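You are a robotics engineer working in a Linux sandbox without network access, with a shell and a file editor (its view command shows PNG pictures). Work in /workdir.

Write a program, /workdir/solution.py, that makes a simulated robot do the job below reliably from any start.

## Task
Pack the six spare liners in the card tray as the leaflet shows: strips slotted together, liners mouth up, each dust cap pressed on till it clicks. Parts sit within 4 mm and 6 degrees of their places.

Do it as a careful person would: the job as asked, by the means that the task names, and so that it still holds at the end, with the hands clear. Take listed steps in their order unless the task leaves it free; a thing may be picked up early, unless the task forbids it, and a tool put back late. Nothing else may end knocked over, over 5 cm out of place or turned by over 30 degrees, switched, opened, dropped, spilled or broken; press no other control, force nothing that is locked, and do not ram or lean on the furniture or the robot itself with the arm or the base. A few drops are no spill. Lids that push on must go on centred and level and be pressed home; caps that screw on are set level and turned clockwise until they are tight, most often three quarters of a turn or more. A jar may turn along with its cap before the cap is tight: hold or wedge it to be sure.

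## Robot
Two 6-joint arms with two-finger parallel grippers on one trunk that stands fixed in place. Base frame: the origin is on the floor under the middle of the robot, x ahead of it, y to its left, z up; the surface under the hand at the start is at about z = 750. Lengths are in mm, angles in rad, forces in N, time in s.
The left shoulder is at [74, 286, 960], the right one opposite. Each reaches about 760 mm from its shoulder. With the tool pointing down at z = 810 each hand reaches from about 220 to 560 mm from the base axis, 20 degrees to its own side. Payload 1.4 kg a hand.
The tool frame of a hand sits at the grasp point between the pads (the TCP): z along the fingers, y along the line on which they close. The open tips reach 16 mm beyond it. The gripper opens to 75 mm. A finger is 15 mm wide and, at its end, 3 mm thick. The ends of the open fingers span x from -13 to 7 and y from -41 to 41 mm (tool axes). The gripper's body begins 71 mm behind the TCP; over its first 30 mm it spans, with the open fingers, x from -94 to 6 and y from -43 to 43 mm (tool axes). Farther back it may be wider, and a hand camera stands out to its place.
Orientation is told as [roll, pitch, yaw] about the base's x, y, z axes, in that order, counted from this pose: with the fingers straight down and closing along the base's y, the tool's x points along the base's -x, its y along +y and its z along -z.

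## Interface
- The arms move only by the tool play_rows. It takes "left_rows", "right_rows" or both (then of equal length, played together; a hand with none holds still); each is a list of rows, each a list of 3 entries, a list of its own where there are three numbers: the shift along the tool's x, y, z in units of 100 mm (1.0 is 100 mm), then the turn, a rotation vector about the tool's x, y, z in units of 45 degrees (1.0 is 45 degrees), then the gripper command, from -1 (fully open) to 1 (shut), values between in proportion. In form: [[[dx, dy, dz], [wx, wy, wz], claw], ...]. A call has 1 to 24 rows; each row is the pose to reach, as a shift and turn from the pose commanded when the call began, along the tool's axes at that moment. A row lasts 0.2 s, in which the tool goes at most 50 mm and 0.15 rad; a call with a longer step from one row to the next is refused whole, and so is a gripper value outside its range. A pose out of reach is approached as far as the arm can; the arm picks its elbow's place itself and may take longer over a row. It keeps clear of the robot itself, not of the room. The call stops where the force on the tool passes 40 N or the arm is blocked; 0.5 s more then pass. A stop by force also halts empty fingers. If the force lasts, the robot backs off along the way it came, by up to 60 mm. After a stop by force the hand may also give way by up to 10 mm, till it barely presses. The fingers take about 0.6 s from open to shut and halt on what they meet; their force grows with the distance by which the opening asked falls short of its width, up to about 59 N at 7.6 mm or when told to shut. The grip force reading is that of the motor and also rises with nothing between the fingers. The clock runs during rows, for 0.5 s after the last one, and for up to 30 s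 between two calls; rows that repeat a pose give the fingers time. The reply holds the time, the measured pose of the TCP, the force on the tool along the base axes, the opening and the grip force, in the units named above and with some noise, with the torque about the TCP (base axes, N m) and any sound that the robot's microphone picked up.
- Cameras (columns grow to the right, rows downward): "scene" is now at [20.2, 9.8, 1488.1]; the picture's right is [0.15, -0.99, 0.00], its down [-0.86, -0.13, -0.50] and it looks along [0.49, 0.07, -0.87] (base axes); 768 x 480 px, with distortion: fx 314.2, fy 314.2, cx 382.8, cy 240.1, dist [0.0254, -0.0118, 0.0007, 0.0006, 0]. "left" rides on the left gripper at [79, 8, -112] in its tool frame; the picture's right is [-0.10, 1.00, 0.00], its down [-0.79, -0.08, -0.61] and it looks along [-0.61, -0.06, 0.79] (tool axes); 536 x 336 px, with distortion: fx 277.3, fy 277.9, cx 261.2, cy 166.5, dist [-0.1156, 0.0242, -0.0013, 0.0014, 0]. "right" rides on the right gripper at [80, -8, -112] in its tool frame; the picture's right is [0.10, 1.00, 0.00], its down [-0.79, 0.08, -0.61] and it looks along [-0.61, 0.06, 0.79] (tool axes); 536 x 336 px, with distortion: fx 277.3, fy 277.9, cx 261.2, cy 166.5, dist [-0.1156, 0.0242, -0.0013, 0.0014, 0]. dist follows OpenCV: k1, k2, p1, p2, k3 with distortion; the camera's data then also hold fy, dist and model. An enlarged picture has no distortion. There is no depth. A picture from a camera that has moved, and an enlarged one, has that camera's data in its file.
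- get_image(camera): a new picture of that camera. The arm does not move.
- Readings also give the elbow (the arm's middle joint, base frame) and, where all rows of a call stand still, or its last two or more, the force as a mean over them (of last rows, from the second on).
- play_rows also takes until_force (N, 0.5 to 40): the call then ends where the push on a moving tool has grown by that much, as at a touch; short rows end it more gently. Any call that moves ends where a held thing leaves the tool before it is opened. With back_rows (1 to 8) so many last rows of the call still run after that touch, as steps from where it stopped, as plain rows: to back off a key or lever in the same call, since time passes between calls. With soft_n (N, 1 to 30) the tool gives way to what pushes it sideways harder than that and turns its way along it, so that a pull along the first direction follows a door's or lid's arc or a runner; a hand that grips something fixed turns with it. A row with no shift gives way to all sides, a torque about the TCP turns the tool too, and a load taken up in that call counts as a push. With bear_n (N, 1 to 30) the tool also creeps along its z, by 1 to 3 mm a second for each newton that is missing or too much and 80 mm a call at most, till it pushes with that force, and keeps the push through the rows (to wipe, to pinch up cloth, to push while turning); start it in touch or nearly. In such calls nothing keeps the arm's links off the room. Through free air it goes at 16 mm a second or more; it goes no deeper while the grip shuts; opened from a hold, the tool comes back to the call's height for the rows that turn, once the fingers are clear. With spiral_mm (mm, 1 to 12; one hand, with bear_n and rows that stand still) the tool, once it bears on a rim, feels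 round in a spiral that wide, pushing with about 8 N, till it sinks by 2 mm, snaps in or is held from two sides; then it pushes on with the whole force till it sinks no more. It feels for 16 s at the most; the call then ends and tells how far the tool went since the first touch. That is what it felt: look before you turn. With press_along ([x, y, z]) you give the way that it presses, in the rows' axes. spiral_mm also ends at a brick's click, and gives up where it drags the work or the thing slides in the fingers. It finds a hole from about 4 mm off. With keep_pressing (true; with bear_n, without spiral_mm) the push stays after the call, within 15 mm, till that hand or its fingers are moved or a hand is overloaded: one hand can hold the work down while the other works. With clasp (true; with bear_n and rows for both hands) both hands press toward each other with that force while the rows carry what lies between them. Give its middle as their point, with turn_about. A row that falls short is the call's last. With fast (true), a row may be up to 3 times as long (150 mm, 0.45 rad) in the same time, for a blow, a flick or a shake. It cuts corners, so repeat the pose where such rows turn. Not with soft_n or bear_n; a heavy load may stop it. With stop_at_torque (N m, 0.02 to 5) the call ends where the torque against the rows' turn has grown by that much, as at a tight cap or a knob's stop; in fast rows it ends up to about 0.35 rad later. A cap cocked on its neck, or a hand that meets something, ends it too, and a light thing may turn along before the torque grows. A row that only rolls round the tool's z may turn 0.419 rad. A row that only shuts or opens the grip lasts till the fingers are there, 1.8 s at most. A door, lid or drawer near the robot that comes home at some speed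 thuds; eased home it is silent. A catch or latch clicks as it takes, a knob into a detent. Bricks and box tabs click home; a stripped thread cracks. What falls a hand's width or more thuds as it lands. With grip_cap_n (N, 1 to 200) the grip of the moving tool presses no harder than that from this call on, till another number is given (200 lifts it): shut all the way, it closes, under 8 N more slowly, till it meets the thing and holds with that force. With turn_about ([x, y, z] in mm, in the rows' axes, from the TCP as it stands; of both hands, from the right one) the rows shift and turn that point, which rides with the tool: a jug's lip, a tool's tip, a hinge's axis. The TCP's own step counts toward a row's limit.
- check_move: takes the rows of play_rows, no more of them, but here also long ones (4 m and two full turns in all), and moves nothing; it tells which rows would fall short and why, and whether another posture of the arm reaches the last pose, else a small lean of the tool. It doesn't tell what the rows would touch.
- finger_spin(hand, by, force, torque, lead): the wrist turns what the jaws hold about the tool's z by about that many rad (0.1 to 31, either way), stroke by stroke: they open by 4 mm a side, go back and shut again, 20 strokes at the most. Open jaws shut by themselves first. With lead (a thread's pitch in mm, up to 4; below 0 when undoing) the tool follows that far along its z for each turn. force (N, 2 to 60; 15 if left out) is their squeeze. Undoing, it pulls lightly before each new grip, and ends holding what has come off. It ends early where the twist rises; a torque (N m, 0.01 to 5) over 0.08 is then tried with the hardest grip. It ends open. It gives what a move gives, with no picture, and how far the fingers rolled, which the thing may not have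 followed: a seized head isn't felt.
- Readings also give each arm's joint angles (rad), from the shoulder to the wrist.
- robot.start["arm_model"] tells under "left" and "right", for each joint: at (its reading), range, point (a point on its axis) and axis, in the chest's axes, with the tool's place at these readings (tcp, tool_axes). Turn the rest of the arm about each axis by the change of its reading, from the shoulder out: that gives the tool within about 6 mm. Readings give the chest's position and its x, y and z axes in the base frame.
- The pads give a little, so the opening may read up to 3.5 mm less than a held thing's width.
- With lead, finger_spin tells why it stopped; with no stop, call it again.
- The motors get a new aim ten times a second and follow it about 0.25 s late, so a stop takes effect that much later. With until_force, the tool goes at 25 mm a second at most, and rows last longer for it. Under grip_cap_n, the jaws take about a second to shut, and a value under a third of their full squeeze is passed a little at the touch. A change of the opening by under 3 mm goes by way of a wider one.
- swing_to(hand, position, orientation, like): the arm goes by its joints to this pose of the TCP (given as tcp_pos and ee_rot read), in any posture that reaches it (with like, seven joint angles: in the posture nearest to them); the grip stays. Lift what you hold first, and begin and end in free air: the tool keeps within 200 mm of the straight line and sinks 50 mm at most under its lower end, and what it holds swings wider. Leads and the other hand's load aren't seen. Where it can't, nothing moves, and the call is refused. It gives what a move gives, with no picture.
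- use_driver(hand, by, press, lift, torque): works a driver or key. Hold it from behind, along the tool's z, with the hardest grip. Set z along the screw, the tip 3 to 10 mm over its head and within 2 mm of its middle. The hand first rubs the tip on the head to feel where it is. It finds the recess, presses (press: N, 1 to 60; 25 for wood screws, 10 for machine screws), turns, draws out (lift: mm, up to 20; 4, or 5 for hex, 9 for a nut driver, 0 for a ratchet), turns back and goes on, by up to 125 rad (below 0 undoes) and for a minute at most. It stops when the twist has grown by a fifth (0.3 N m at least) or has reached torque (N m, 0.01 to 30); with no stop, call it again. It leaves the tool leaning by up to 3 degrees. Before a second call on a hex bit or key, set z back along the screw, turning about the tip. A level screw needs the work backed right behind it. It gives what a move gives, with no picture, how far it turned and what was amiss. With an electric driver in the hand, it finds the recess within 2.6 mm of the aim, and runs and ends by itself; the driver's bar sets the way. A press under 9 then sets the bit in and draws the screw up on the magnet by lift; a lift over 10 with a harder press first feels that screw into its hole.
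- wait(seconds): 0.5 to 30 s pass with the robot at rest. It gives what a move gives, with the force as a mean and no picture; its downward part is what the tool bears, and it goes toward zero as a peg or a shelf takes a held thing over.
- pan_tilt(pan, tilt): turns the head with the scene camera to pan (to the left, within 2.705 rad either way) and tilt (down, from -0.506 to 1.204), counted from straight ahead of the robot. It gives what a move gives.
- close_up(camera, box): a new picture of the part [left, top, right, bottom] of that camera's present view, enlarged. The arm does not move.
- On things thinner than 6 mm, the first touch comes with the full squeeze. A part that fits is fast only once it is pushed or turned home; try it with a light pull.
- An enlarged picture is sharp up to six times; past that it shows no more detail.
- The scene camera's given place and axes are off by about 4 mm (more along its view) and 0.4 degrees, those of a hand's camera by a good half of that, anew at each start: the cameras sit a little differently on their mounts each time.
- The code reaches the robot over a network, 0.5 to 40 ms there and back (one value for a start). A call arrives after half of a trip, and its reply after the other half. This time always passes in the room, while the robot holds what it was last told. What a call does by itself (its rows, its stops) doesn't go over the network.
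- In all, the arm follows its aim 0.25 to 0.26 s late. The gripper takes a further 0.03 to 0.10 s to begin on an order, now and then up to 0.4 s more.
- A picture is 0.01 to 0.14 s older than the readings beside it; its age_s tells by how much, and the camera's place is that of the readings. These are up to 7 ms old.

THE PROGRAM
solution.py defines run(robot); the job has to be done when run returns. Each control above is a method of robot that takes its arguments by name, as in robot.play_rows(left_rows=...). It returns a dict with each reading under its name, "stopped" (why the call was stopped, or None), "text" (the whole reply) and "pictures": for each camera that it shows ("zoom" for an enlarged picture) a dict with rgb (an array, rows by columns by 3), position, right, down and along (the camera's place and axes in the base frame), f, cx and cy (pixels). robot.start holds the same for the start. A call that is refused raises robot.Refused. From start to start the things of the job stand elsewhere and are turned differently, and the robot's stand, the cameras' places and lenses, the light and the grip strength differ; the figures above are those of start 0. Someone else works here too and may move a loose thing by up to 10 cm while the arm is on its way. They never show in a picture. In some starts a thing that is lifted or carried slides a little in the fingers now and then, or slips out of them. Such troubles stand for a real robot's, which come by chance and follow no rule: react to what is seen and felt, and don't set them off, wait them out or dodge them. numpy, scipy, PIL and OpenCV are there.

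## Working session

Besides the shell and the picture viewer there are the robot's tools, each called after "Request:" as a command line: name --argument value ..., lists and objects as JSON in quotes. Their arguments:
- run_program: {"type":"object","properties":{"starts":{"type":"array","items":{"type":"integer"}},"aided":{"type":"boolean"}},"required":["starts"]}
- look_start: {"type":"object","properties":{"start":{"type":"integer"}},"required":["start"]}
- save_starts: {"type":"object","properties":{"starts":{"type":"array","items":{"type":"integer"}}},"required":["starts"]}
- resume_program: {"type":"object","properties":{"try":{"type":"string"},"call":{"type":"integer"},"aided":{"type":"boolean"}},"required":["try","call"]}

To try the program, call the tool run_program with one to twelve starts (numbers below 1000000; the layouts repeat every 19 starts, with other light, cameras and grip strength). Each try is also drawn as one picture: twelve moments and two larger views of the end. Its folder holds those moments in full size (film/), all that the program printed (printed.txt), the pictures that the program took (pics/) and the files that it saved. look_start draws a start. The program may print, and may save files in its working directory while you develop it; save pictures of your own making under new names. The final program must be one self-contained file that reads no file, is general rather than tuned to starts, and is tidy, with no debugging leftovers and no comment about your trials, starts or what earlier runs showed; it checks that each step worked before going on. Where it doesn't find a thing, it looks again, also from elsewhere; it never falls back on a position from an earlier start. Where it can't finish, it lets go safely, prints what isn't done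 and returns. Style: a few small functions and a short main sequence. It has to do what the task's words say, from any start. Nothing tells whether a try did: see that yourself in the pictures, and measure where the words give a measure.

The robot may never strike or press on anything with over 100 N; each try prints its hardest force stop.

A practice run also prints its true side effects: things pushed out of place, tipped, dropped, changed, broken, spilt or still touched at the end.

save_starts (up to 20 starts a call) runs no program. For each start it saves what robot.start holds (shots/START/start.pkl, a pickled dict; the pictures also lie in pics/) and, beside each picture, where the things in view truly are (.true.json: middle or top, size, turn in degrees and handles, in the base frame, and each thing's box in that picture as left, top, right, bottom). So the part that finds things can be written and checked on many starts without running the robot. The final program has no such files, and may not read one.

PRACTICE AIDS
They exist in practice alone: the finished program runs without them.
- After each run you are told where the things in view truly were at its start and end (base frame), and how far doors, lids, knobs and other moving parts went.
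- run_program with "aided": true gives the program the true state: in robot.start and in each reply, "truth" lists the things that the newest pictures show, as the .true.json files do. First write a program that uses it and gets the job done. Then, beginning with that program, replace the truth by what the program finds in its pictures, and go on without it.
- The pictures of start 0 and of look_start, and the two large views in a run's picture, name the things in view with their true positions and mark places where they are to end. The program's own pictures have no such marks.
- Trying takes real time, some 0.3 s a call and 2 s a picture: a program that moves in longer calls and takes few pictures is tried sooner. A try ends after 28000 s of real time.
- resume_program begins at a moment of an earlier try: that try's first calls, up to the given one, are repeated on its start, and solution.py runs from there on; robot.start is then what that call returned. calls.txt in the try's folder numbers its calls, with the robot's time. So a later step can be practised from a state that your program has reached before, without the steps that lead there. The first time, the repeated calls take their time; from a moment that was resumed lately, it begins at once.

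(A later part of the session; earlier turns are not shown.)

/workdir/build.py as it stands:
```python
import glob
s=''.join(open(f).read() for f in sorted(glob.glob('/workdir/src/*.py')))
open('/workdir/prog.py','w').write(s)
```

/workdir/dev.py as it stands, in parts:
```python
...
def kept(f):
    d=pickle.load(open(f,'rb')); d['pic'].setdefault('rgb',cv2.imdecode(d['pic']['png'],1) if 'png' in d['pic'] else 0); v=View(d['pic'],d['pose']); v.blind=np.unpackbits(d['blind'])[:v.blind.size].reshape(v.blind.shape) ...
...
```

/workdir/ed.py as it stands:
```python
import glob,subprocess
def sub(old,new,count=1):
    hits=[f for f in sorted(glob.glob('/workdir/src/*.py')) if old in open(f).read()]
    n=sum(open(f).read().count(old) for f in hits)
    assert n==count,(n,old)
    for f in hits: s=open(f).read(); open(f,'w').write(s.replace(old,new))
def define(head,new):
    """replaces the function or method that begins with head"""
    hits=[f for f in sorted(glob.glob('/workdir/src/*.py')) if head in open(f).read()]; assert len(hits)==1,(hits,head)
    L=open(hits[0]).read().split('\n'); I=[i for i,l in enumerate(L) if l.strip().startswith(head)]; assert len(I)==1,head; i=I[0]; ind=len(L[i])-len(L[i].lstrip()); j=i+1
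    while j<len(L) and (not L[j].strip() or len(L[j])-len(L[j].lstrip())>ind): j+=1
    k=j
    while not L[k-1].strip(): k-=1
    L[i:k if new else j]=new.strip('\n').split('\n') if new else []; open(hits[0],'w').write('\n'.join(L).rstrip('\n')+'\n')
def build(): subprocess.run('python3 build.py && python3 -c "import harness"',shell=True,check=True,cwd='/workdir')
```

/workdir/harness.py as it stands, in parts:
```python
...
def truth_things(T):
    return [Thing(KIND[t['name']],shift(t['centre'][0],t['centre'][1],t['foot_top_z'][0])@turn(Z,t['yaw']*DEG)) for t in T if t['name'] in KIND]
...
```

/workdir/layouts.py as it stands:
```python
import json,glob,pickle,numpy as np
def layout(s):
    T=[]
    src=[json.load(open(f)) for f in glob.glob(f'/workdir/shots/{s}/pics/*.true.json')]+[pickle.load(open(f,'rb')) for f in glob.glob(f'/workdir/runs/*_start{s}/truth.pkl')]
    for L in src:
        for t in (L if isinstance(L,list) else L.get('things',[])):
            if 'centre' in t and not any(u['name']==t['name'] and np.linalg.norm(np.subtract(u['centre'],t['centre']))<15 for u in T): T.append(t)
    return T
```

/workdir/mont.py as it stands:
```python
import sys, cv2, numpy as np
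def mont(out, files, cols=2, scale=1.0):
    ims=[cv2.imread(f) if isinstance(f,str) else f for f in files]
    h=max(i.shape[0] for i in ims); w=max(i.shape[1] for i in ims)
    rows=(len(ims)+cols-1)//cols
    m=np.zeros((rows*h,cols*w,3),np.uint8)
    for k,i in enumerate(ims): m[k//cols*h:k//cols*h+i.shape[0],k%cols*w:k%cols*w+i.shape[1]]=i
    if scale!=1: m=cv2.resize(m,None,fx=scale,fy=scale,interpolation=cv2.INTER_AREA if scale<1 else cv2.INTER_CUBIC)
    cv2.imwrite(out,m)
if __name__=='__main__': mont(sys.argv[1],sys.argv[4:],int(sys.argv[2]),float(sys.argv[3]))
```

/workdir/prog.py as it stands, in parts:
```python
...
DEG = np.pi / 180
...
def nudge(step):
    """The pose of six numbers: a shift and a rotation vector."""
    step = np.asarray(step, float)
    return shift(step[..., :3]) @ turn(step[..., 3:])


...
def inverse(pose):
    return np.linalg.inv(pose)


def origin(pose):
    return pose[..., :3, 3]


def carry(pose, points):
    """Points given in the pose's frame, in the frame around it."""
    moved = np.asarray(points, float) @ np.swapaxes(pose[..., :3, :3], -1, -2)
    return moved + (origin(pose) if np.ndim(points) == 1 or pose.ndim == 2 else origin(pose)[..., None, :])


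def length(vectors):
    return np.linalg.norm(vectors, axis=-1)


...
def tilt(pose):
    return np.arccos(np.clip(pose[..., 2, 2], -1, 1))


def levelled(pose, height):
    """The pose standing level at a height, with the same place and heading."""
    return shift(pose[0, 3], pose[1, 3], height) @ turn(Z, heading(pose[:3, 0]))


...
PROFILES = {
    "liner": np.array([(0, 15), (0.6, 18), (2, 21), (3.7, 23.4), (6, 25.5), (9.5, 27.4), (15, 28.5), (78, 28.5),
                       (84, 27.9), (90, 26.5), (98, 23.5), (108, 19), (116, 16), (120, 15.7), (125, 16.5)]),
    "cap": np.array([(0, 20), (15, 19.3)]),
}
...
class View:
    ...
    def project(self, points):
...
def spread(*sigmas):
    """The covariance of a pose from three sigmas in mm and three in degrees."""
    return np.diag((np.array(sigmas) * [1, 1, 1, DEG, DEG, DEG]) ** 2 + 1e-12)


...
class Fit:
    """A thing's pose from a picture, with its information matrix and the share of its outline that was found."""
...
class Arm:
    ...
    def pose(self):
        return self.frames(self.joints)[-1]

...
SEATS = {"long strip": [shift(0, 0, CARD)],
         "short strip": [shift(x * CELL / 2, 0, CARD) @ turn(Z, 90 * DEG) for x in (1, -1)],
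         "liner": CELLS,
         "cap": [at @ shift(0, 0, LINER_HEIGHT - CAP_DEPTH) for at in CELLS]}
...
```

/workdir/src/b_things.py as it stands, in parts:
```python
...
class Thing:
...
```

View /workdir/v/m1.png

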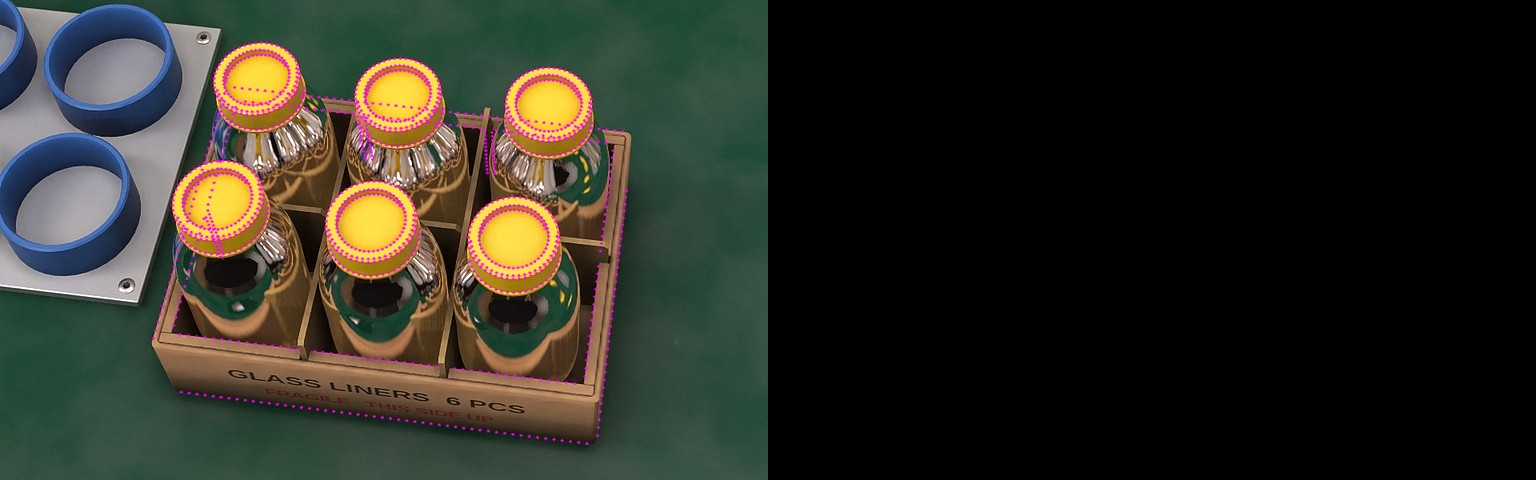

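```bash
cd /workdir && cat > t.py <<'E'
from dev import *
import glob
from harness import truth_things
from scipy.optimize import least_squares
np.set_printoptions(precision=2,suppress=True)
for r in sorted(glob.glob('runs/041*')):
    v,d=kept(sorted(glob.glob(r+'/k/*stock.pkl'))[0]); T=truth_things(d['truth']); P=[];Q=[]
    for t in d['things']:
        if t.kind in PROFILES and tilt(t.pose)<.05:
            u=min([u for u in T if u.kind==t.kind],key=lambda u:length(origin(u.pose-t.pose)))
            if length(origin(u.pose-t.pose))>25: continue
            f=Fit(v,t,spread(1,1,0,0,0,0),[o for o in d['things'] if o is not t],lip_outline if t.kind=='liner' else None); h=123 if t.kind=='liner' else 13
            if f.support>.6: P.append(carry(u.pose,h*Z)); Q.append(v.project(carry(f.pose,h*Z)))
    P,Q=np.array(P),np.array(Q); c=P.mean(0)
    s=least_squares(lambda x:(v.project(carry(nudge(x),P-c)+c)-Q).ravel(),np.zeros(6)); sig=np.sqrt(np.diag(np.linalg.inv(s.jac.T@s.jac))*2*s.cost/(2*len(P)-6))
    o=[]
    for f in sorted(glob.glob(r+'/k/*headtray.pkl'))[:4:1]:
        v,d=kept(f); F=Fit(v,d['things'][0],spread(2,2,3,.6,.6,.5),d['others']); n=F.pose[:3,2]; o.append(np.array([-n[1],n[0]])/DEG)
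    print(r[9:],'pnp',s.x[3:5]/DEG,'+-',sig[3:5]/DEG,'tray',*o,F.pose[2,3].round(1))
v,d=kept('runs/042_start9/k/092_final.pkl')
for sg in (.01,.2,.6):
    F=Fit(v,Thing('tray',levelled(d['things'][0].pose,750)),spread(2,2,1.5,sg,sg,.5),d['cell_things']); n=F.pose[:3,2]
    C=[Fit(v, Thing("cap", F.pose @ seat), spread(2.5, 2.5, 0, 0, 0, 0)) for seat in SEATS["cap"]]
    print(np.array([-n[1],n[0]])/DEG,F.pose[2,3].round(1),origin(inverse(F.pose)@[f.pose for f in C]-SEATS['cap'])[:,:2].T.round(1).tolist())
E
python3 t.py
```

```text
start15 pnp [-0.15 -0.35] +- [0.06 0.07] tray [ 0.05 -0.72] [-0.2 -0.8] [-0.16 -0.99] [-0.08 -0.99] 750.8
start17 pnp [0.04 0.17] +- [0.04 0.07] tray [ 0.17 -0.12] [ 0.13 -0.56] [ 0.13 -0.61] [ 0.16 -0.56] 750.5
start18 pnp [0.16 0.32] +- [0.06 0.1 ] tray [-0.02 -0.4 ] [-0.08 -0.32] [-0.05 -0.27] [ 0.19 -0.54] 751.7
start5 pnp [0.21 0.07] +- [0.05 0.08] tray [ 0.15 -0.3 ] [ 0.13 -0.3 ] [ 0.16 -0.56] [ 0.09 -0.65] 749.5
start6 pnp [-0.1   0.15] +- [0.05 0.06] tray [ 0.01 -0.62] [ 0.03 -0.68] [-0.04 -0.55] [ 0.01 -0.59] 751.1
start9 pnp [ 0.14 -0.19] +- [0.04 0.06] tray [ 0.42 -0.74] [ 0.4  -0.65] [ 0.26 -0.67] [ 0.54 -0.81] 749.6
[ 0. -0.] 749.6 [[-2.9, 3.0, 0.3, -0.3, 0.5, 2.4], [-0.3, 3.0, 3.4, 3.1, 3.0, 1.5]]
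[ 0.32 -0.54] 750.0 [[-2.3, 3.7, 0.7, 0.3, 0.8, 2.9], [-1.4, 1.5, 2.5, 1.8, 2.3, 0.3]]
[ 0.58 -0.91] 750.0 [[-1.9, 4.2, 1.1, 0.8, 1.1, 3.3], [-1.8, 0.9, 2.1, 1.2, 2.1, -0.1]]
```

```bash
cd /workdir && python3 -c "
from ed import *
sub('spread(3, 3, 1.5, 0.2, 0.2, 1.5)','spread(3, 3, 1.5, 0.03, 0.03, 1.5)'); build()"
```

```text
(no output)
```

Request:
resume_program --try "041_start9" --call 545 --aided true

```text
start 9: the program ran to its end; ended at 1236 s after 67 calls; force stops 0; side effects: none; picture: runs/043_start9/film.png
truly, at the start (base frame, mm): brown card tray middle [371.0, 138.0, 777.0], turned 90.0 degrees; long card strip middle [510.0, -170.0, 789.0], turned -90.0 degrees; short card strip middle [420.0, -170.0, 789.0], turned -90.0 degrees; short card strip middle [465.0, -170.0, 789.0], turned -90.0 degrees; spare glass liner middle [264.0, 376.0, 812.0], turned 169.0 degrees; spare glass liner middle [246.0, 163.0, 812.0], turned 75.0 degrees; spare glass liner middle [641.0, 453.0, 812.0], turned -153.0 degrees; spare glass liner middle [466.0, 390.0, 818.0], turned -90.0 degrees; spare glass liner middle [466.0, 308.0, 818.0], turned -90.0 degrees; yellow dust cap middle [325.0, -156.0, 758.0], turned 19.0 degrees; yellow dust cap middle [467.0, -15.0, 758.0], turned -54.0 degrees; yellow dust cap middle [348.0, -38.0, 758.0], turned -167.0 degrees; yellow dust cap middle [534.0, 102.0, 758.0], turned -16.0 degrees; yellow dust cap middle [323.0, -278.0, 758.0], turned -67.0 degrees; yellow dust cap middle [557.0, 25.0, 758.0], turned -163.0 degrees; leaflet middle [730.0, 110.0, 883.0], turned -97.0 degrees
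truly, at the end (base frame, mm): brown card tray middle [371.0, 130.0, 777.0], turned 90.0 degrees; long card strip middle [370.0, 131.0, 787.0], turned -90.0 degrees; short card strip middle [371.0, 163.0, 787.0], turned 180.0 degrees; short card strip middle [371.0, 98.0, 787.0], turned 180.0 degrees; spare glass liner middle [401.0, 196.0, 816.0], turned -162.0 degrees; spare glass liner middle [336.0, 131.0, 816.0], turned 33.0 degrees; spare glass liner middle [338.0, 198.0, 816.0], turned 134.0 degrees; spare glass liner middle [404.0, 63.0, 816.0], turned 161.0 degrees; spare glass liner middle [400.0, 131.0, 816.0], turned 150.0 degrees; spare glass liner middle [337.0, 68.0, 816.0], turned -3.0 degrees; yellow dust cap middle [404.0, 63.0, 877.0], turned 108.0 degrees; yellow dust cap middle [338.0, 198.0, 877.0], turned -10.0 degrees; yellow dust cap middle [401.0, 196.0, 877.0], turned 104.0 degrees; yellow dust cap middle [400.0, 131.0, 877.0], turned 103.0 degrees; yellow dust cap middle [336.0, 131.0, 877.0], turned -82.0 degrees; yellow dust cap middle [337.0, 68.0, 877.0], turned 123.0 degrees
```

Request:
resume_program --try "041_start18" --call 583 --aided true

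```text
start 18: the program ran to its end; ended at 1242 s after 25 calls; force stops 0; side effects: none; picture: runs/044_start18/film.png
truly, at the start (base frame, mm): brown card tray middle [516.0, 82.0, 777.0], turned -135.0 degrees; long card strip middle [610.0, -220.0, 789.0], turned -90.0 degrees; short card strip middle [520.0, -220.0, 789.0], turned -90.0 degrees; short card strip middle [565.0, -220.0, 789.0], turned -90.0 degrees; spare glass liner middle [529.0, 546.0, 812.0], turned -72.0 degrees; spare glass liner middle [678.0, 458.0, 812.0], turned 35.0 degrees; spare glass liner middle [484.0, 258.0, 818.0], turned -90.0 degrees; spare glass liner middle [357.0, 416.0, 779.0], turned 84.0 degrees; spare glass liner middle [338.0, 182.0, 812.0], turned -170.0 degrees; spare glass liner middle [344.0, 344.0, 812.0], turned -8.0 degrees; yellow dust cap middle [305.0, -165.0, 758.0], turned 161.0 degrees; yellow dust cap middle [406.0, -142.0, 758.0], turned -45.0 degrees; yellow dust cap middle [523.0, -80.0, 758.0], turned -87.0 degrees; yellow dust cap middle [327.0, -31.0, 758.0], turned -99.0 degrees; yellow dust cap middle [364.0, -245.0, 758.0], turned 95.0 degrees; yellow dust cap middle [353.0, 65.0, 758.0], turned -173.0 degrees
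truly, at the end (base frame, mm): brown card tray middle [513.0, 77.0, 777.0], turned -140.0 degrees; long card strip middle [512.0, 77.0, 787.0], turned -140.0 degrees; short card strip middle [537.0, 98.0, 787.0], turned -50.0 degrees; short card strip middle [488.0, 56.0, 787.0], turned -50.0 degrees; spare glass liner middle [533.0, 51.0, 816.0], turned -153.0 degrees; spare glass liner middle [581.0, 95.0, 816.0], turned 16.0 degrees; spare glass liner middle [482.0, 8.0, 816.0], turned -21.0 degrees; spare glass liner middle [440.0, 58.0, 816.0], turned -138.0 degrees; spare glass liner middle [490.0, 104.0, 816.0], turned -70.0 degrees; spare glass liner middle [539.0, 142.0, 816.0], turned -57.0 degrees; yellow dust cap middle [490.0, 104.0, 877.0], turned -129.0 degrees; yellow dust cap middle [533.0, 51.0, 877.0], turned -20.0 degrees; yellow dust cap middle [440.0, 58.0, 877.0], turned -151.0 degrees; yellow dust cap middle [581.0, 95.0, 877.0], turned -29.0 degrees; yellow dust cap middle [482.0, 8.0, 877.0], turned 45.0 degrees; yellow dust cap middle [539.0, 142.0, 877.0], turned 167.0 degrees
```

```bash
cd /workdir && cat runs/043_start9/log.txt | ./lg 130 | head -50;  cat runs/044_start18/log.txt | ./lg 130 | head -50
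```

```text
(0, '/workdir/runs/041_start9/s/545.pkl')
FINAL [092] seen ( 2.5  1) (-3.4  2) ( 0.5 -2.7) ( 0.1  2.2) ( 0.6 -2.5) ( 2.6  0.6) 0.71 0.89
FINAL       true ( 2  0.5) (-4  2.5) ( 1 -2.5) ( 0  2.5) ( 1 -2.5) ( 3  0.5)
PLAN #548 t1126 left cap 0.00 [342 68 870] -> [0 0 0] pitch [10 10]
  [093_see] [-0.5 -0.1 1.6 -0.1 0.1 0] 0.93 63 err[6.2 -1.2 1.6] tilt 0/0
gripped 39.20 [0.5 -0.1 0.9]
creep [-3.9 2.5] [-0.6 0 1.5]
creep [-3.8 2.3] [0.2 -0.4 1.4]
creep [-3.5 2.4] [0.4 0 1.1]
creep [-2.6 1.8] [-1.8 0.6 1.6]
creep [-2.8 1.6] [-0.6 -0.1 2.1]
creep [-1.5 0.8] [0 -0.6 -0.6]
creep [-1.7 1.4] [-0.1 0 2.4]
FINAL [094] seen ( 2.5  1) (-2.6  1.7) ( 0.5 -2.7) ( 0  2.2) ( 0.6 -2.4) ( 2.6  0.6) 0.72 0.88
FINAL       true ( 2  0.5) (-3  1.5) ( 1 -3.5) ( 0  2.5) ( 1 -2.5) ( 3  0.5)
PLAN #569 t1161 left cap 0.00 [342 68 870] -> [0 0 0] pitch [10 10]
  [095_see] [-2.3 0.2 1.2 0.1 0.1 0] 0.90 61 err[5.3 -2.8 1.2] tilt 0/0
gripped 39.80 [0.3 -1 2.6]
creep [-3.1 4] [0.3 1.1 1.5]
creep [-2.6 3.6] [-0.2 0.4 -0.4]
creep [-2.2 3] [-0.3 0 0.2]
creep [-1.6 2.1] [-1.3 1.4 0]
creep [-2.1 2] [-0.3 -0.3 -0.1]
creep [-1.7 1.6] [0.1 -0.4 0.9]
creep [-1.5 1.5] [0 1.2 -0.2]
FINAL [096] seen ( 2.5  1) (-2.9  2) ( 0.5 -2.7) ( 0  2.2) ( 0.6 -2.5) ( 2.6  0.6) 0.74 0.88
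FINAL       true ( 2  0.5) (-4  2.5) ( 1 -3.5) ( 1  2.5) ( 1 -2.5) ( 3  0.5)
PLAN #591 t1201 left cap 0.00 [342 68 870] -> [0 0 0] pitch [10 10]
  [097_see] [-0.3 0.3 1.4 -0.2 0.1 0] 0.96 65 err[5.8 -1.5 1.4] tilt 0/0
gripped 39.20 [1.1 -0.1 2.5]
creep [-3.9 3.3] [-1.6 1.4 0.9]
creep [-3.8 2.8] [-1.1 1.6 1.1]
creep [-3.7 2.4] [-0.5 0.2 0.8]
creep [-2.6 2.4] [0.6 0.5 1]
creep [-2.3 1.8] [0 -0.9 0.1]
creep [-0.8 1.1] [-0.7 0.3 0.1]
creep [-0.9 0.9] [0.5 0.1 0.9]
FINAL [098] seen ( 2.8  0.6) (-1.6  1) ( 0.2 -2.9) (-0.2  2.6) ( 0.4 -2.5) ( 2.3  0.8) 0.65 0.89
FINAL       true ( 2  0.5) (-3  1.5) ( 1 -3.5) ( 1  2.5) ( 1 -2.5) ( 3  0.5)
(0, '/workdir/runs/041_start18/s/583.pkl')
FINAL [094] seen ( 2.7  0.9) ( 2.1 -0) (-1.2  0.8) ( 0.7  2) (-2.5 -2.7) (-2.6 -0.3) 0.94 0.81
FINAL       true ( 3.1  0.4) ( 3.1 -0.1) (-1.4  0.3) (-0.3  3) (-2.9 -3.9) (-3.3  0.6)
PLAN #586 t1206 left cap 0.38 [581 93 870] -> [0 0 0] pitch [30 30]
  [095_see] [-1 2.9 0.3 -0.2 0 0] 0.88 59 err[-0.4 -0.5 0.3] tilt 0/0
gripped 38.80 [0.2 0.9 2.3]
creep [-5.1 -0.6] [1.6 -1.2 2]
creep [-4.8 -0.5] [-1.9 -0.1 0.7]
creep [-4.1 -0.7] [-4.6 2.2 -0.1]
creep [-3.8 -0.3] [-0.3 0.7 1.9]
creep [-2.9 0.1] [-1.5 1.2 0.9]
creep [-2.8 0.3] [3.9 -2.3 1.7]
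creep [-0.7 -0.2] [-0.3 -0.1 0.3]
FINAL [096] seen ( 2.6  0.9) ( 2.1 -0) (-1.1  0.8) ( 0.8  2) (-1.4 -1.3) (-2.5 -0.3) 0.94 0.82
FINAL       true ( 3.1  0.4) ( 3.1 -0.1) (-1.4  0.3) (-0.3  3) (-1.3 -2.6) (-3.3  0.6)
```

```bash
cd /workdir && python3 -c "
from ed import *
sub('(6.2 * np.sign(offset) - offset)','(7.7 * np.sign(offset) - offset)')
sub('0.7 * miss, rcond','0.9 * miss, rcond')
sub('if length(miss) < 0.9:','if length(miss) < 1.2:')
sub('if min(fit.support for fit in [tray] + caps) < 0.55:','if min(fit.support for fit in [tray] + caps) < 0.45:')
build()"
```

```text
(no output)
```

Request:
resume_program --try "041_start9" --call 545 --aided true

```text
start 9: the program ran to its end; ended at 1159 s after 22 calls; force stops 0; side effects: none; picture: runs/045_start9/film.png
truly, at the start (base frame, mm): brown card tray middle [371.0, 138.0, 777.0], turned 90.0 degrees; long card strip middle [510.0, -170.0, 789.0], turned -90.0 degrees; short card strip middle [420.0, -170.0, 789.0], turned -90.0 degrees; short card strip middle [465.0, -170.0, 789.0], turned -90.0 degrees; spare glass liner middle [264.0, 376.0, 812.0], turned 169.0 degrees; spare glass liner middle [246.0, 163.0, 812.0], turned 75.0 degrees; spare glass liner middle [641.0, 453.0, 812.0], turned -153.0 degrees; spare glass liner middle [466.0, 390.0, 818.0], turned -90.0 degrees; spare glass liner middle [466.0, 308.0, 818.0], turned -90.0 degrees; yellow dust cap middle [325.0, -156.0, 758.0], turned 19.0 degrees; yellow dust cap middle [467.0, -15.0, 758.0], turned -54.0 degrees; yellow dust cap middle [348.0, -38.0, 758.0], turned -167.0 degrees; yellow dust cap middle [534.0, 102.0, 758.0], turned -16.0 degrees; yellow dust cap middle [323.0, -278.0, 758.0],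 turned -67.0 degrees; yellow dust cap middle [557.0, 25.0, 758.0], turned -163.0 degrees; leaflet middle [730.0, 110.0, 883.0], turned -97.0 degrees
truly, at the end (base frame, mm): brown card tray middle [371.0, 130.0, 777.0], turned 90.0 degrees; long card strip middle [371.0, 131.0, 787.0], turned -90.0 degrees; short card strip middle [371.0, 163.0, 787.0], turned 180.0 degrees; short card strip middle [371.0, 98.0, 787.0], turned 180.0 degrees; spare glass liner middle [401.0, 196.0, 816.0], turned -162.0 degrees; spare glass liner middle [336.0, 130.0, 816.0], turned 33.0 degrees; spare glass liner middle [338.0, 198.0, 816.0], turned 134.0 degrees; spare glass liner middle [404.0, 63.0, 816.0], turned 161.0 degrees; spare glass liner middle [400.0, 131.0, 816.0], turned 150.0 degrees; spare glass liner middle [339.0, 66.0, 816.0], turned -3.0 degrees; yellow dust cap middle [404.0, 63.0, 877.0], turned 108.0 degrees; yellow dust cap middle [338.0, 198.0, 877.0], turned -10.0 degrees; yellow dust cap middle [401.0, 196.0, 877.0], turned 104.0 degrees; yellow dust cap middle [400.0, 131.0, 877.0], turned 103.0 degrees; yellow dust cap middle [336.0, 130.0, 877.0], turned -82.0 degrees; yellow dust cap middle [339.0, 66.0, 877.0], turned 123.0 degrees
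```

Request:
resume_program --try "041_start5" --call 671 --aided true

```text
start 5: the program ran to its end; ended at 1635 s after 148 calls; force stops 0; side effects: none; picture: runs/046_start5/film.png
truly, at the start (base frame, mm): brown card tray middle [457.0, 80.0, 777.0], turned 79.0 degrees; long card strip middle [560.0, -220.0, 789.0], turned -90.0 degrees; short card strip middle [470.0, -220.0, 789.0], turned -90.0 degrees; short card strip middle [515.0, -220.0, 789.0], turned -90.0 degrees; spare glass liner middle [328.0, 435.0, 812.0], turned 3.0 degrees; spare glass liner middle [301.0, 162.0, 812.0], turned 111.0 degrees; spare glass liner middle [279.0, 77.0, 812.0], turned 179.0 degrees; spare glass liner middle [296.0, 247.0, 812.0], turned -171.0 degrees; spare glass liner middle [625.0, 369.0, 812.0], turned 66.0 degrees; spare glass liner middle [630.0, 248.0, 805.0], turned 163.0 degrees; yellow dust cap middle [407.0, -108.0, 758.0], turned -90.0 degrees; yellow dust cap middle [392.0, -353.0, 758.0], turned 17.0 degrees; yellow dust cap middle [274.0, -243.0, 758.0], turned -55.0 degrees; yellow dust cap middle [540.0, -389.0, 758.0], turned -78.0 degrees; yellow dust cap middle [338.0, -107.0, 758.0], turned 160.0 degrees; yellow dust cap middle [351.0, -231.0, 758.0], turned -46.0 degrees
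truly, at the end (base frame, mm): brown card tray middle [456.0, 73.0, 777.0], turned 79.0 degrees; long card strip middle [455.0, 74.0, 787.0], turned -101.0 degrees; short card strip middle [462.0, 105.0, 787.0], turned 169.0 degrees; short card strip middle [449.0, 41.0, 787.0], turned 169.0 degrees; spare glass liner middle [485.0, 67.0, 816.0], turned -22.0 degrees; spare glass liner middle [499.0, 131.0, 816.0], turned 146.0 degrees; spare glass liner middle [421.0, 80.0, 816.0], turned -115.0 degrees; spare glass liner middle [412.0, 17.0, 816.0], turned -133.0 degrees; spare glass liner middle [474.0, 5.0, 816.0], turned -34.0 degrees; spare glass liner middle [437.0, 142.0, 816.0], turned 130.0 degrees; yellow dust cap middle [437.0, 142.0, 877.0], turned 2.0 degrees; yellow dust cap middle [421.0, 80.0, 877.0], turned 35.0 degrees; yellow dust cap middle [412.0, 17.0, 877.0], turned 112.0 degrees; yellow dust cap middle [485.0, 67.0, 877.0], turned -61.0 degrees; yellow dust cap middle [499.0, 131.0, 877.0], turned -45.0 degrees; yellow dust cap middle [474.0, 5.0, 878.0], turned -99.0 degrees
```

```bash
cd /workdir && for r in 045_start9 046_start5; do grep -E -B1 'FINAL.*seen|FINAL.*true|rror' runs/$r/log.txt | grep -v '^--' | ./lg 130 | head -20; done; grep -B3 -A3 SETBACK runs/041_start6/log.txt | ./lg; grep -B34 -A12 SETBACK runs/041_start5/log.txt | grep -v 'stage (0, -4' | ./lg 100 | head -42
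```

```text
(0, '/workdir/runs/041_start9/s/545.pkl')
FINAL [092] seen ( 2.5  1) (-3.4  2) ( 0.5 -2.7) ( 0.1  2.2) ( 0.6 -2.5) ( 2.6  0.6) 0.71 0.89
FINAL       true ( 2  0.5) (-4  2.5) ( 1 -2.5) ( 0  2.5) ( 1 -2.5) ( 3  0.5)
creep [-0.4 0] [0.3 0.3 0.2]
FINAL [094] seen ( 2.6  1.1) (-0.5 -0.5) ( 0.5 -2.6) ( 0  2.1) ( 0.6 -2.4) ( 2.6  0.6) 0.73 0.89
FINAL       true ( 2  0.5) (-1 -0.5) ( 1 -3.5) ( 0  2.5) ( 1 -2.5) ( 3  0.5)
(0, '/workdir/runs/041_start5/s/671.pkl')
FINAL [119] seen ( 2.9 -2.4) (-0.6 -0.4) (-0.8 -1.7) (-0.2  2.2) ( 2.5 -2.7) ( 1.6  2.9) 0.94 0.83
FINAL       true ( 2.6 -3.1) (-1.6  0) (-1.1 -1.7) ( 0.4  2.2) ( 2.1 -1.7) ( 1.7  1.9)
creep [0.7 -0.7] [-1 1.2 -0.1]
FINAL [123] seen (-2.1 -1.1) (-0.6 -0.4) (-0.8 -1.7) (-0.2  2.2) (-2.9  2.5) (-1.6 -0.9) 0.98 0.66
FINAL       true (-2.7 -2) (-1.6  0) (-0.2 -1.9) ( 0.4  2.2) (-3.2  2.4) (-0.9 -0.7)
creep [-5.7 5.3] [3 -1.1 2.9]
FINAL [125] seen (-1.4  2) (-0.6 -0.4) (-0.8 -1.7) (-0.2  2.2) (-10.5 16) (-1.6 -0.9) 0.96 0.54
FINAL       true (-1.3  1.3) (-1.6  0) (-1.1 -1.7) ( 0.4  2.2) (-11.7 16.2) (-1.7 -1.9)
creep [0.2 1] [2.5 -0.4 1.1]
FINAL [127] seen (-1.4  2.7) (-0.6 -0.4) (-0.8 -1.7) (-0.2  2.2) (-7.8  8.1) (-1.7 -0.9) 0.96 0.57
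FINAL       true (-1.5  2.3) (-1.6  0) (-1.1 -1.7) ( 0.4  2.2) (-9.3  7.6) (-1.7 -1.9)
creep [0.8 0.7] [0.9 0.5 0.9]
FINAL [130] seen (-1.8  0) (-0.6 -0.4) (-0.8 -1.7) (-0.2  2.2) (-6.6  7.7) (-1.7 -0.9) 0.98 0.62
FINAL       true (-1.7 -1.9) (-1.6  0) (-0.4 -2.9) ( 0.2  3.2) (-7.6  6.3) (-0.9 -0.7)
  [058_see] [2.3 2.5 2.1 0.3 -0.2 0] 0.79 109 err[-2.1 0.3 2.6] tilt 0/0
gripped 56.00 [-0.5 -0.3 -0.9]
lifted 56.00 [2.2 -0.2 1.8] [0 -0.5 -2.5]
SETBACK #311 t642 no clear route for the left arm @ put_liner travel plan_route
  [059_headtray] [-0.1 -0.1 0 -0.2 -0.1 0] 0.96 195 err[-5.3 -3.2 0.1] tilt 0/0
PLAN #313 t646 left liner 1.74 [40 0 77] tilt150 -> [317 43 753] pitch [179.2 29.9]
  [060_headtray] [0.2 0 0.1 -0.1 -0.1 0] 0.96 135 err[-5.2 -3.2 0.1] tilt 0/0
press 5 [-0.1 2.1 -2.7] True
DONE cap err[-7.5 -13.8 -47] tilt 0/1
STATE 544 1128.9
PLAN #544 t1129 right cap 0.09 [350 -229 750] -> [476 4 870] pitch [20 20]
  [098_see] [-2.1 -1.1 -0.7 -0.5 0 0] 0.85 57 err[-3.1 0.5 -1.2] tilt 0/0
gripped 38.60 [-0.7 -1.1 -1.3]
lifted 38.60 [1 0.5 -1.2] [0.7 0.1 -0.6]
  [099_lip] [1.1 3 3.8 0.3 0 0] 0.89 64 err[2.6 0.8 3.3] tilt 0/0
  [100_held] [0 1.6 1.2 1.2 0 0] 0.98 126 err[3.2 0.6 2.5] tilt 1/0
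hook [0.9 -5.3 9.7] [0 -4 7]
hook [-0.9 -3.6 7.9] [0 -4 7]
stage (-4, -3, 10) [2 4.4 7.6] False
stage (0, -8.5, 0) [0.1 2.1 6.6] False
  [101_lip] [0.8 2.7 3.6 0.3 0 0] 0.92 66 err[2.2 0.7 3] tilt 0/0
  [102_held] [0 2.2 0.8 1.3 0 0] 0.98 127 err[3.2 0.9 1.1] tilt 2/1
hook [-0.5 -4.6 7.9] [0 -4 7]
stage (-4, -3, 10) [1.1 4.7 11] False
stage (0, -8.5, 0) [-0.4 2.6 6.7] False
  [103_lip] [1.2 2.9 3.5 0.3 0 0] 0.86 62 err[2.7 0.6 3] tilt 0/0
  [104_held] [-0.1 3.1 0.2 1.6 0 0] 0.95 125 err[4.6 1.5 1] tilt 3/1
hook [-0.3 -2.8 9.2] [0 -4 7]
hook [0.3 -2.6 7.1] [0 -4 7]
stage (-4, -3, 10) [0.9 7.2 10] False
stage (0, -8.5, 0) [0.4 3.7 6.1] False
  [105_lip] [1.9 4.1 4.3 0.3 0 0] 0.89 64 err[4 0.6 3.8] tilt 0/0
  [106_held] [0 -1.4 0.9 -0.6 0 0] 0.98 125 err[4.3 0.4 3] tilt 1/1
hook [0.4 -3.8 10.5] [0 -4 7]
hook [-0.6 -4.3 4.8] [0 -4 7]
stage (-4, -3, 10) [0.2 4.2 9] False
stage (0, -8.5, 0) [1 3.9 6.6] False
SETBACK #595 t1233 a cap does not click on @ put_cap
  [107_headtray] [0.1 -0.2 0 -0.2 -0.1 0] 0.97 179 err[2.4 1.6 0] tilt 0/0
PLAN #597 t1235 right cap 0.17 [0 0 22] tilt162 -> [476 4 870] pitch [179.2 18.2]
  [108_lip] [0.8 2.8 3.4 0.2 0 0] 0.89 64 err[2.6 1.2 2.9] tilt 0/0
  [109_held] [0 -0.4 0.3 -0.3 0 0] 0.98 128 err[4.2 1.3 0.7] tilt 1/0
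hook [0.6 -1.7 10.5] [0 -4 7]
hook [-0.5 -1.6 7.6] [0 -4 7]
stage (-4, -3, 10) [-0.1 6 10.7] False
stage (0, -8.5, 0) [-1.2 4.4 6.5] False
  [110_lip] [0.1 3.6 3.8 0.2 0.1 0] 0.86 62 err[2.9 1.9 3.3] tilt 0/0
  [111_held] [0 -1.1 0.8 -0.7 0 0] 1.00 129 err[3.6 1.8 1.9] tilt 1/0
hook [1.5 -4.1 9] [0 -4 7]
```

```bash
cd /workdir && awk '/FINAL \[123\]/,/FINAL \[127\]/' runs/046_start5/log.txt | ./lg 110 | head -48;  awk '/FINAL \[119\]/,/FINAL \[123\]/' runs/046_start5/log.txt | ./lg 70 | grep -v FINAL | head -30; python3 mont.py v/m1.png 3 .7 runs/046_start5/k/{123,124,125}*.jpg
```

```text
FINAL [123] seen (-2.1 -1.1) (-0.6 -0.4) (-0.8 -1.7) (-0.2  2.2) (-2.9  2.5) (-1.6 -0.9) 0.98 0.66
FINAL       true (-2.7 -2) (-1.6  0) (-0.2 -1.9) ( 0.4  2.2) (-3.2  2.4) (-0.9 -0.7)
PLAN #730 t1484 left cap 0.01 [504 128 870] -> [0 0 0] pitch [15 15]
  [124_see] [-0.5 0.4 1.3 -0.1 0.1 0] 0.93 62 err[2.9 0.9 1.3] tilt 0/0
gripped 39.40 [1.6 -0.4 3.5]
creep [4.4 -5.5] [-2.3 0.9 0.5]
creep [4.4 -4.1] [0.5 0.8 1.5]
creep [3.7 -3.1] [-2.3 1.3 1.9]
creep [3 -2.3] [0 2.1 2.9]
creep [1.9 -0.7] [-4.3 2.7 1.1]
   ! 744 heard: pop
creep [-4.5 4.8] [2.1 -1.3 3.7]
creep [-5.7 5.3] [3 -1.1 2.9]
FINAL [125] seen (-1.4  2) (-0.6 -0.4) (-0.8 -1.7) (-0.2  2.2) (-10.5 16) (-1.6 -0.9) 0.96 0.54
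FINAL       true (-1.3  1.3) (-1.6  0) (-1.1 -1.7) ( 0.4  2.2) (-11.7 16.2) (-1.7 -1.9)
PLAN #752 t1520 left cap 0.84 [516 118 870] -> [0 0 0] pitch [15 15]
  [126_see] [-2 -0.5 0.3 0.1 0 0] 0.60 26 err[3.2 0 -0.7] tilt 0/13
gripped 39.40 [2.5 -1.3 2.7]
creep [-5.9 3.8] [-0.6 0.1 0]
creep [-4.2 2.4] [0.6 -0.8 1.2]
creep [-1.3 1.2] [-0.3 0 0.5]
creep [0.2 1] [2.5 -0.4 1.1]
FINAL [127] seen (-1.4  2.7) (-0.6 -0.4) (-0.8 -1.7) (-0.2  2.2) (-7.8  8.1) (-1.7 -0.9) 0.96 0.57
PLAN #674 t1391 right cap 0.06 [473 2 870] -> [0 0 0] pitch [20 20]
  [120_see] [0.1 -0.1 1 -0.2 0 0] 0.76 52 err[2.2 1.1 1] tilt 0/0
gripped 38.90 [-0.7 0.8 0.1]
creep [-5.7 -4.2] [-3.7 -3.1 -0.3]
creep [-6.3 -3.1] [4.2 3.1 2.1]
creep [-3.8 -2.4] [1.1 0.8 0.7]
creep [-3.5 -2.1] [2.3 1.4 1.1]
creep [-2.9 -1.2] [4.5 1.9 1.1]
creep [0.4 0.3] [0.6 0.3 1.1]
PLAN #692 t1421 left cap 0.00 [500 135 870] -> [0 0 0] pitch [10 10]
  [121_see] [-1.2 -0.3 1 -0.1 0.1 0] 0.93 63 err[2.5 0.4 1] tilt 0/0
gripped 38.90 [-0.3 -0.4 1.1]
creep [-3.2 5.9] [0.2 0.3 2.1]
creep [-2.8 3.6] [1.6 -0.9 0.6]
creep [-2.2 3.6] [0 -0.6 0.5]
creep [-1.8 2.4] [-1.9 0.4 1.3]
creep [-1.9 2.3] [5.1 -3.4 1.9]
creep [-1.9 0.9] [5.6 -3.5 2.8]
creep [1.8 -4.4] [1.9 -1.1 -0.2]
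PLAN #712 t1456 left cap 0.00 [436 147 870] -> [0 0 0] pitch [10 10]
  [122_see] [-0.2 0.8 1.9 -0.2 0.1 0] 0.94 63 err[2.6 2 1.9] tilt 0/0
gripped 38.60 [-0.1 -0.2 0.2]
creep [-3.3 7] [-0.6 0.4 0]
creep [-2.1 4.6] [-5.7 2.7 0.6]
creep [-1.6 2.8] [-2.3 0.3 0.2]
creep [0.7 -0.7] [-1 1.2 -0.1]
```

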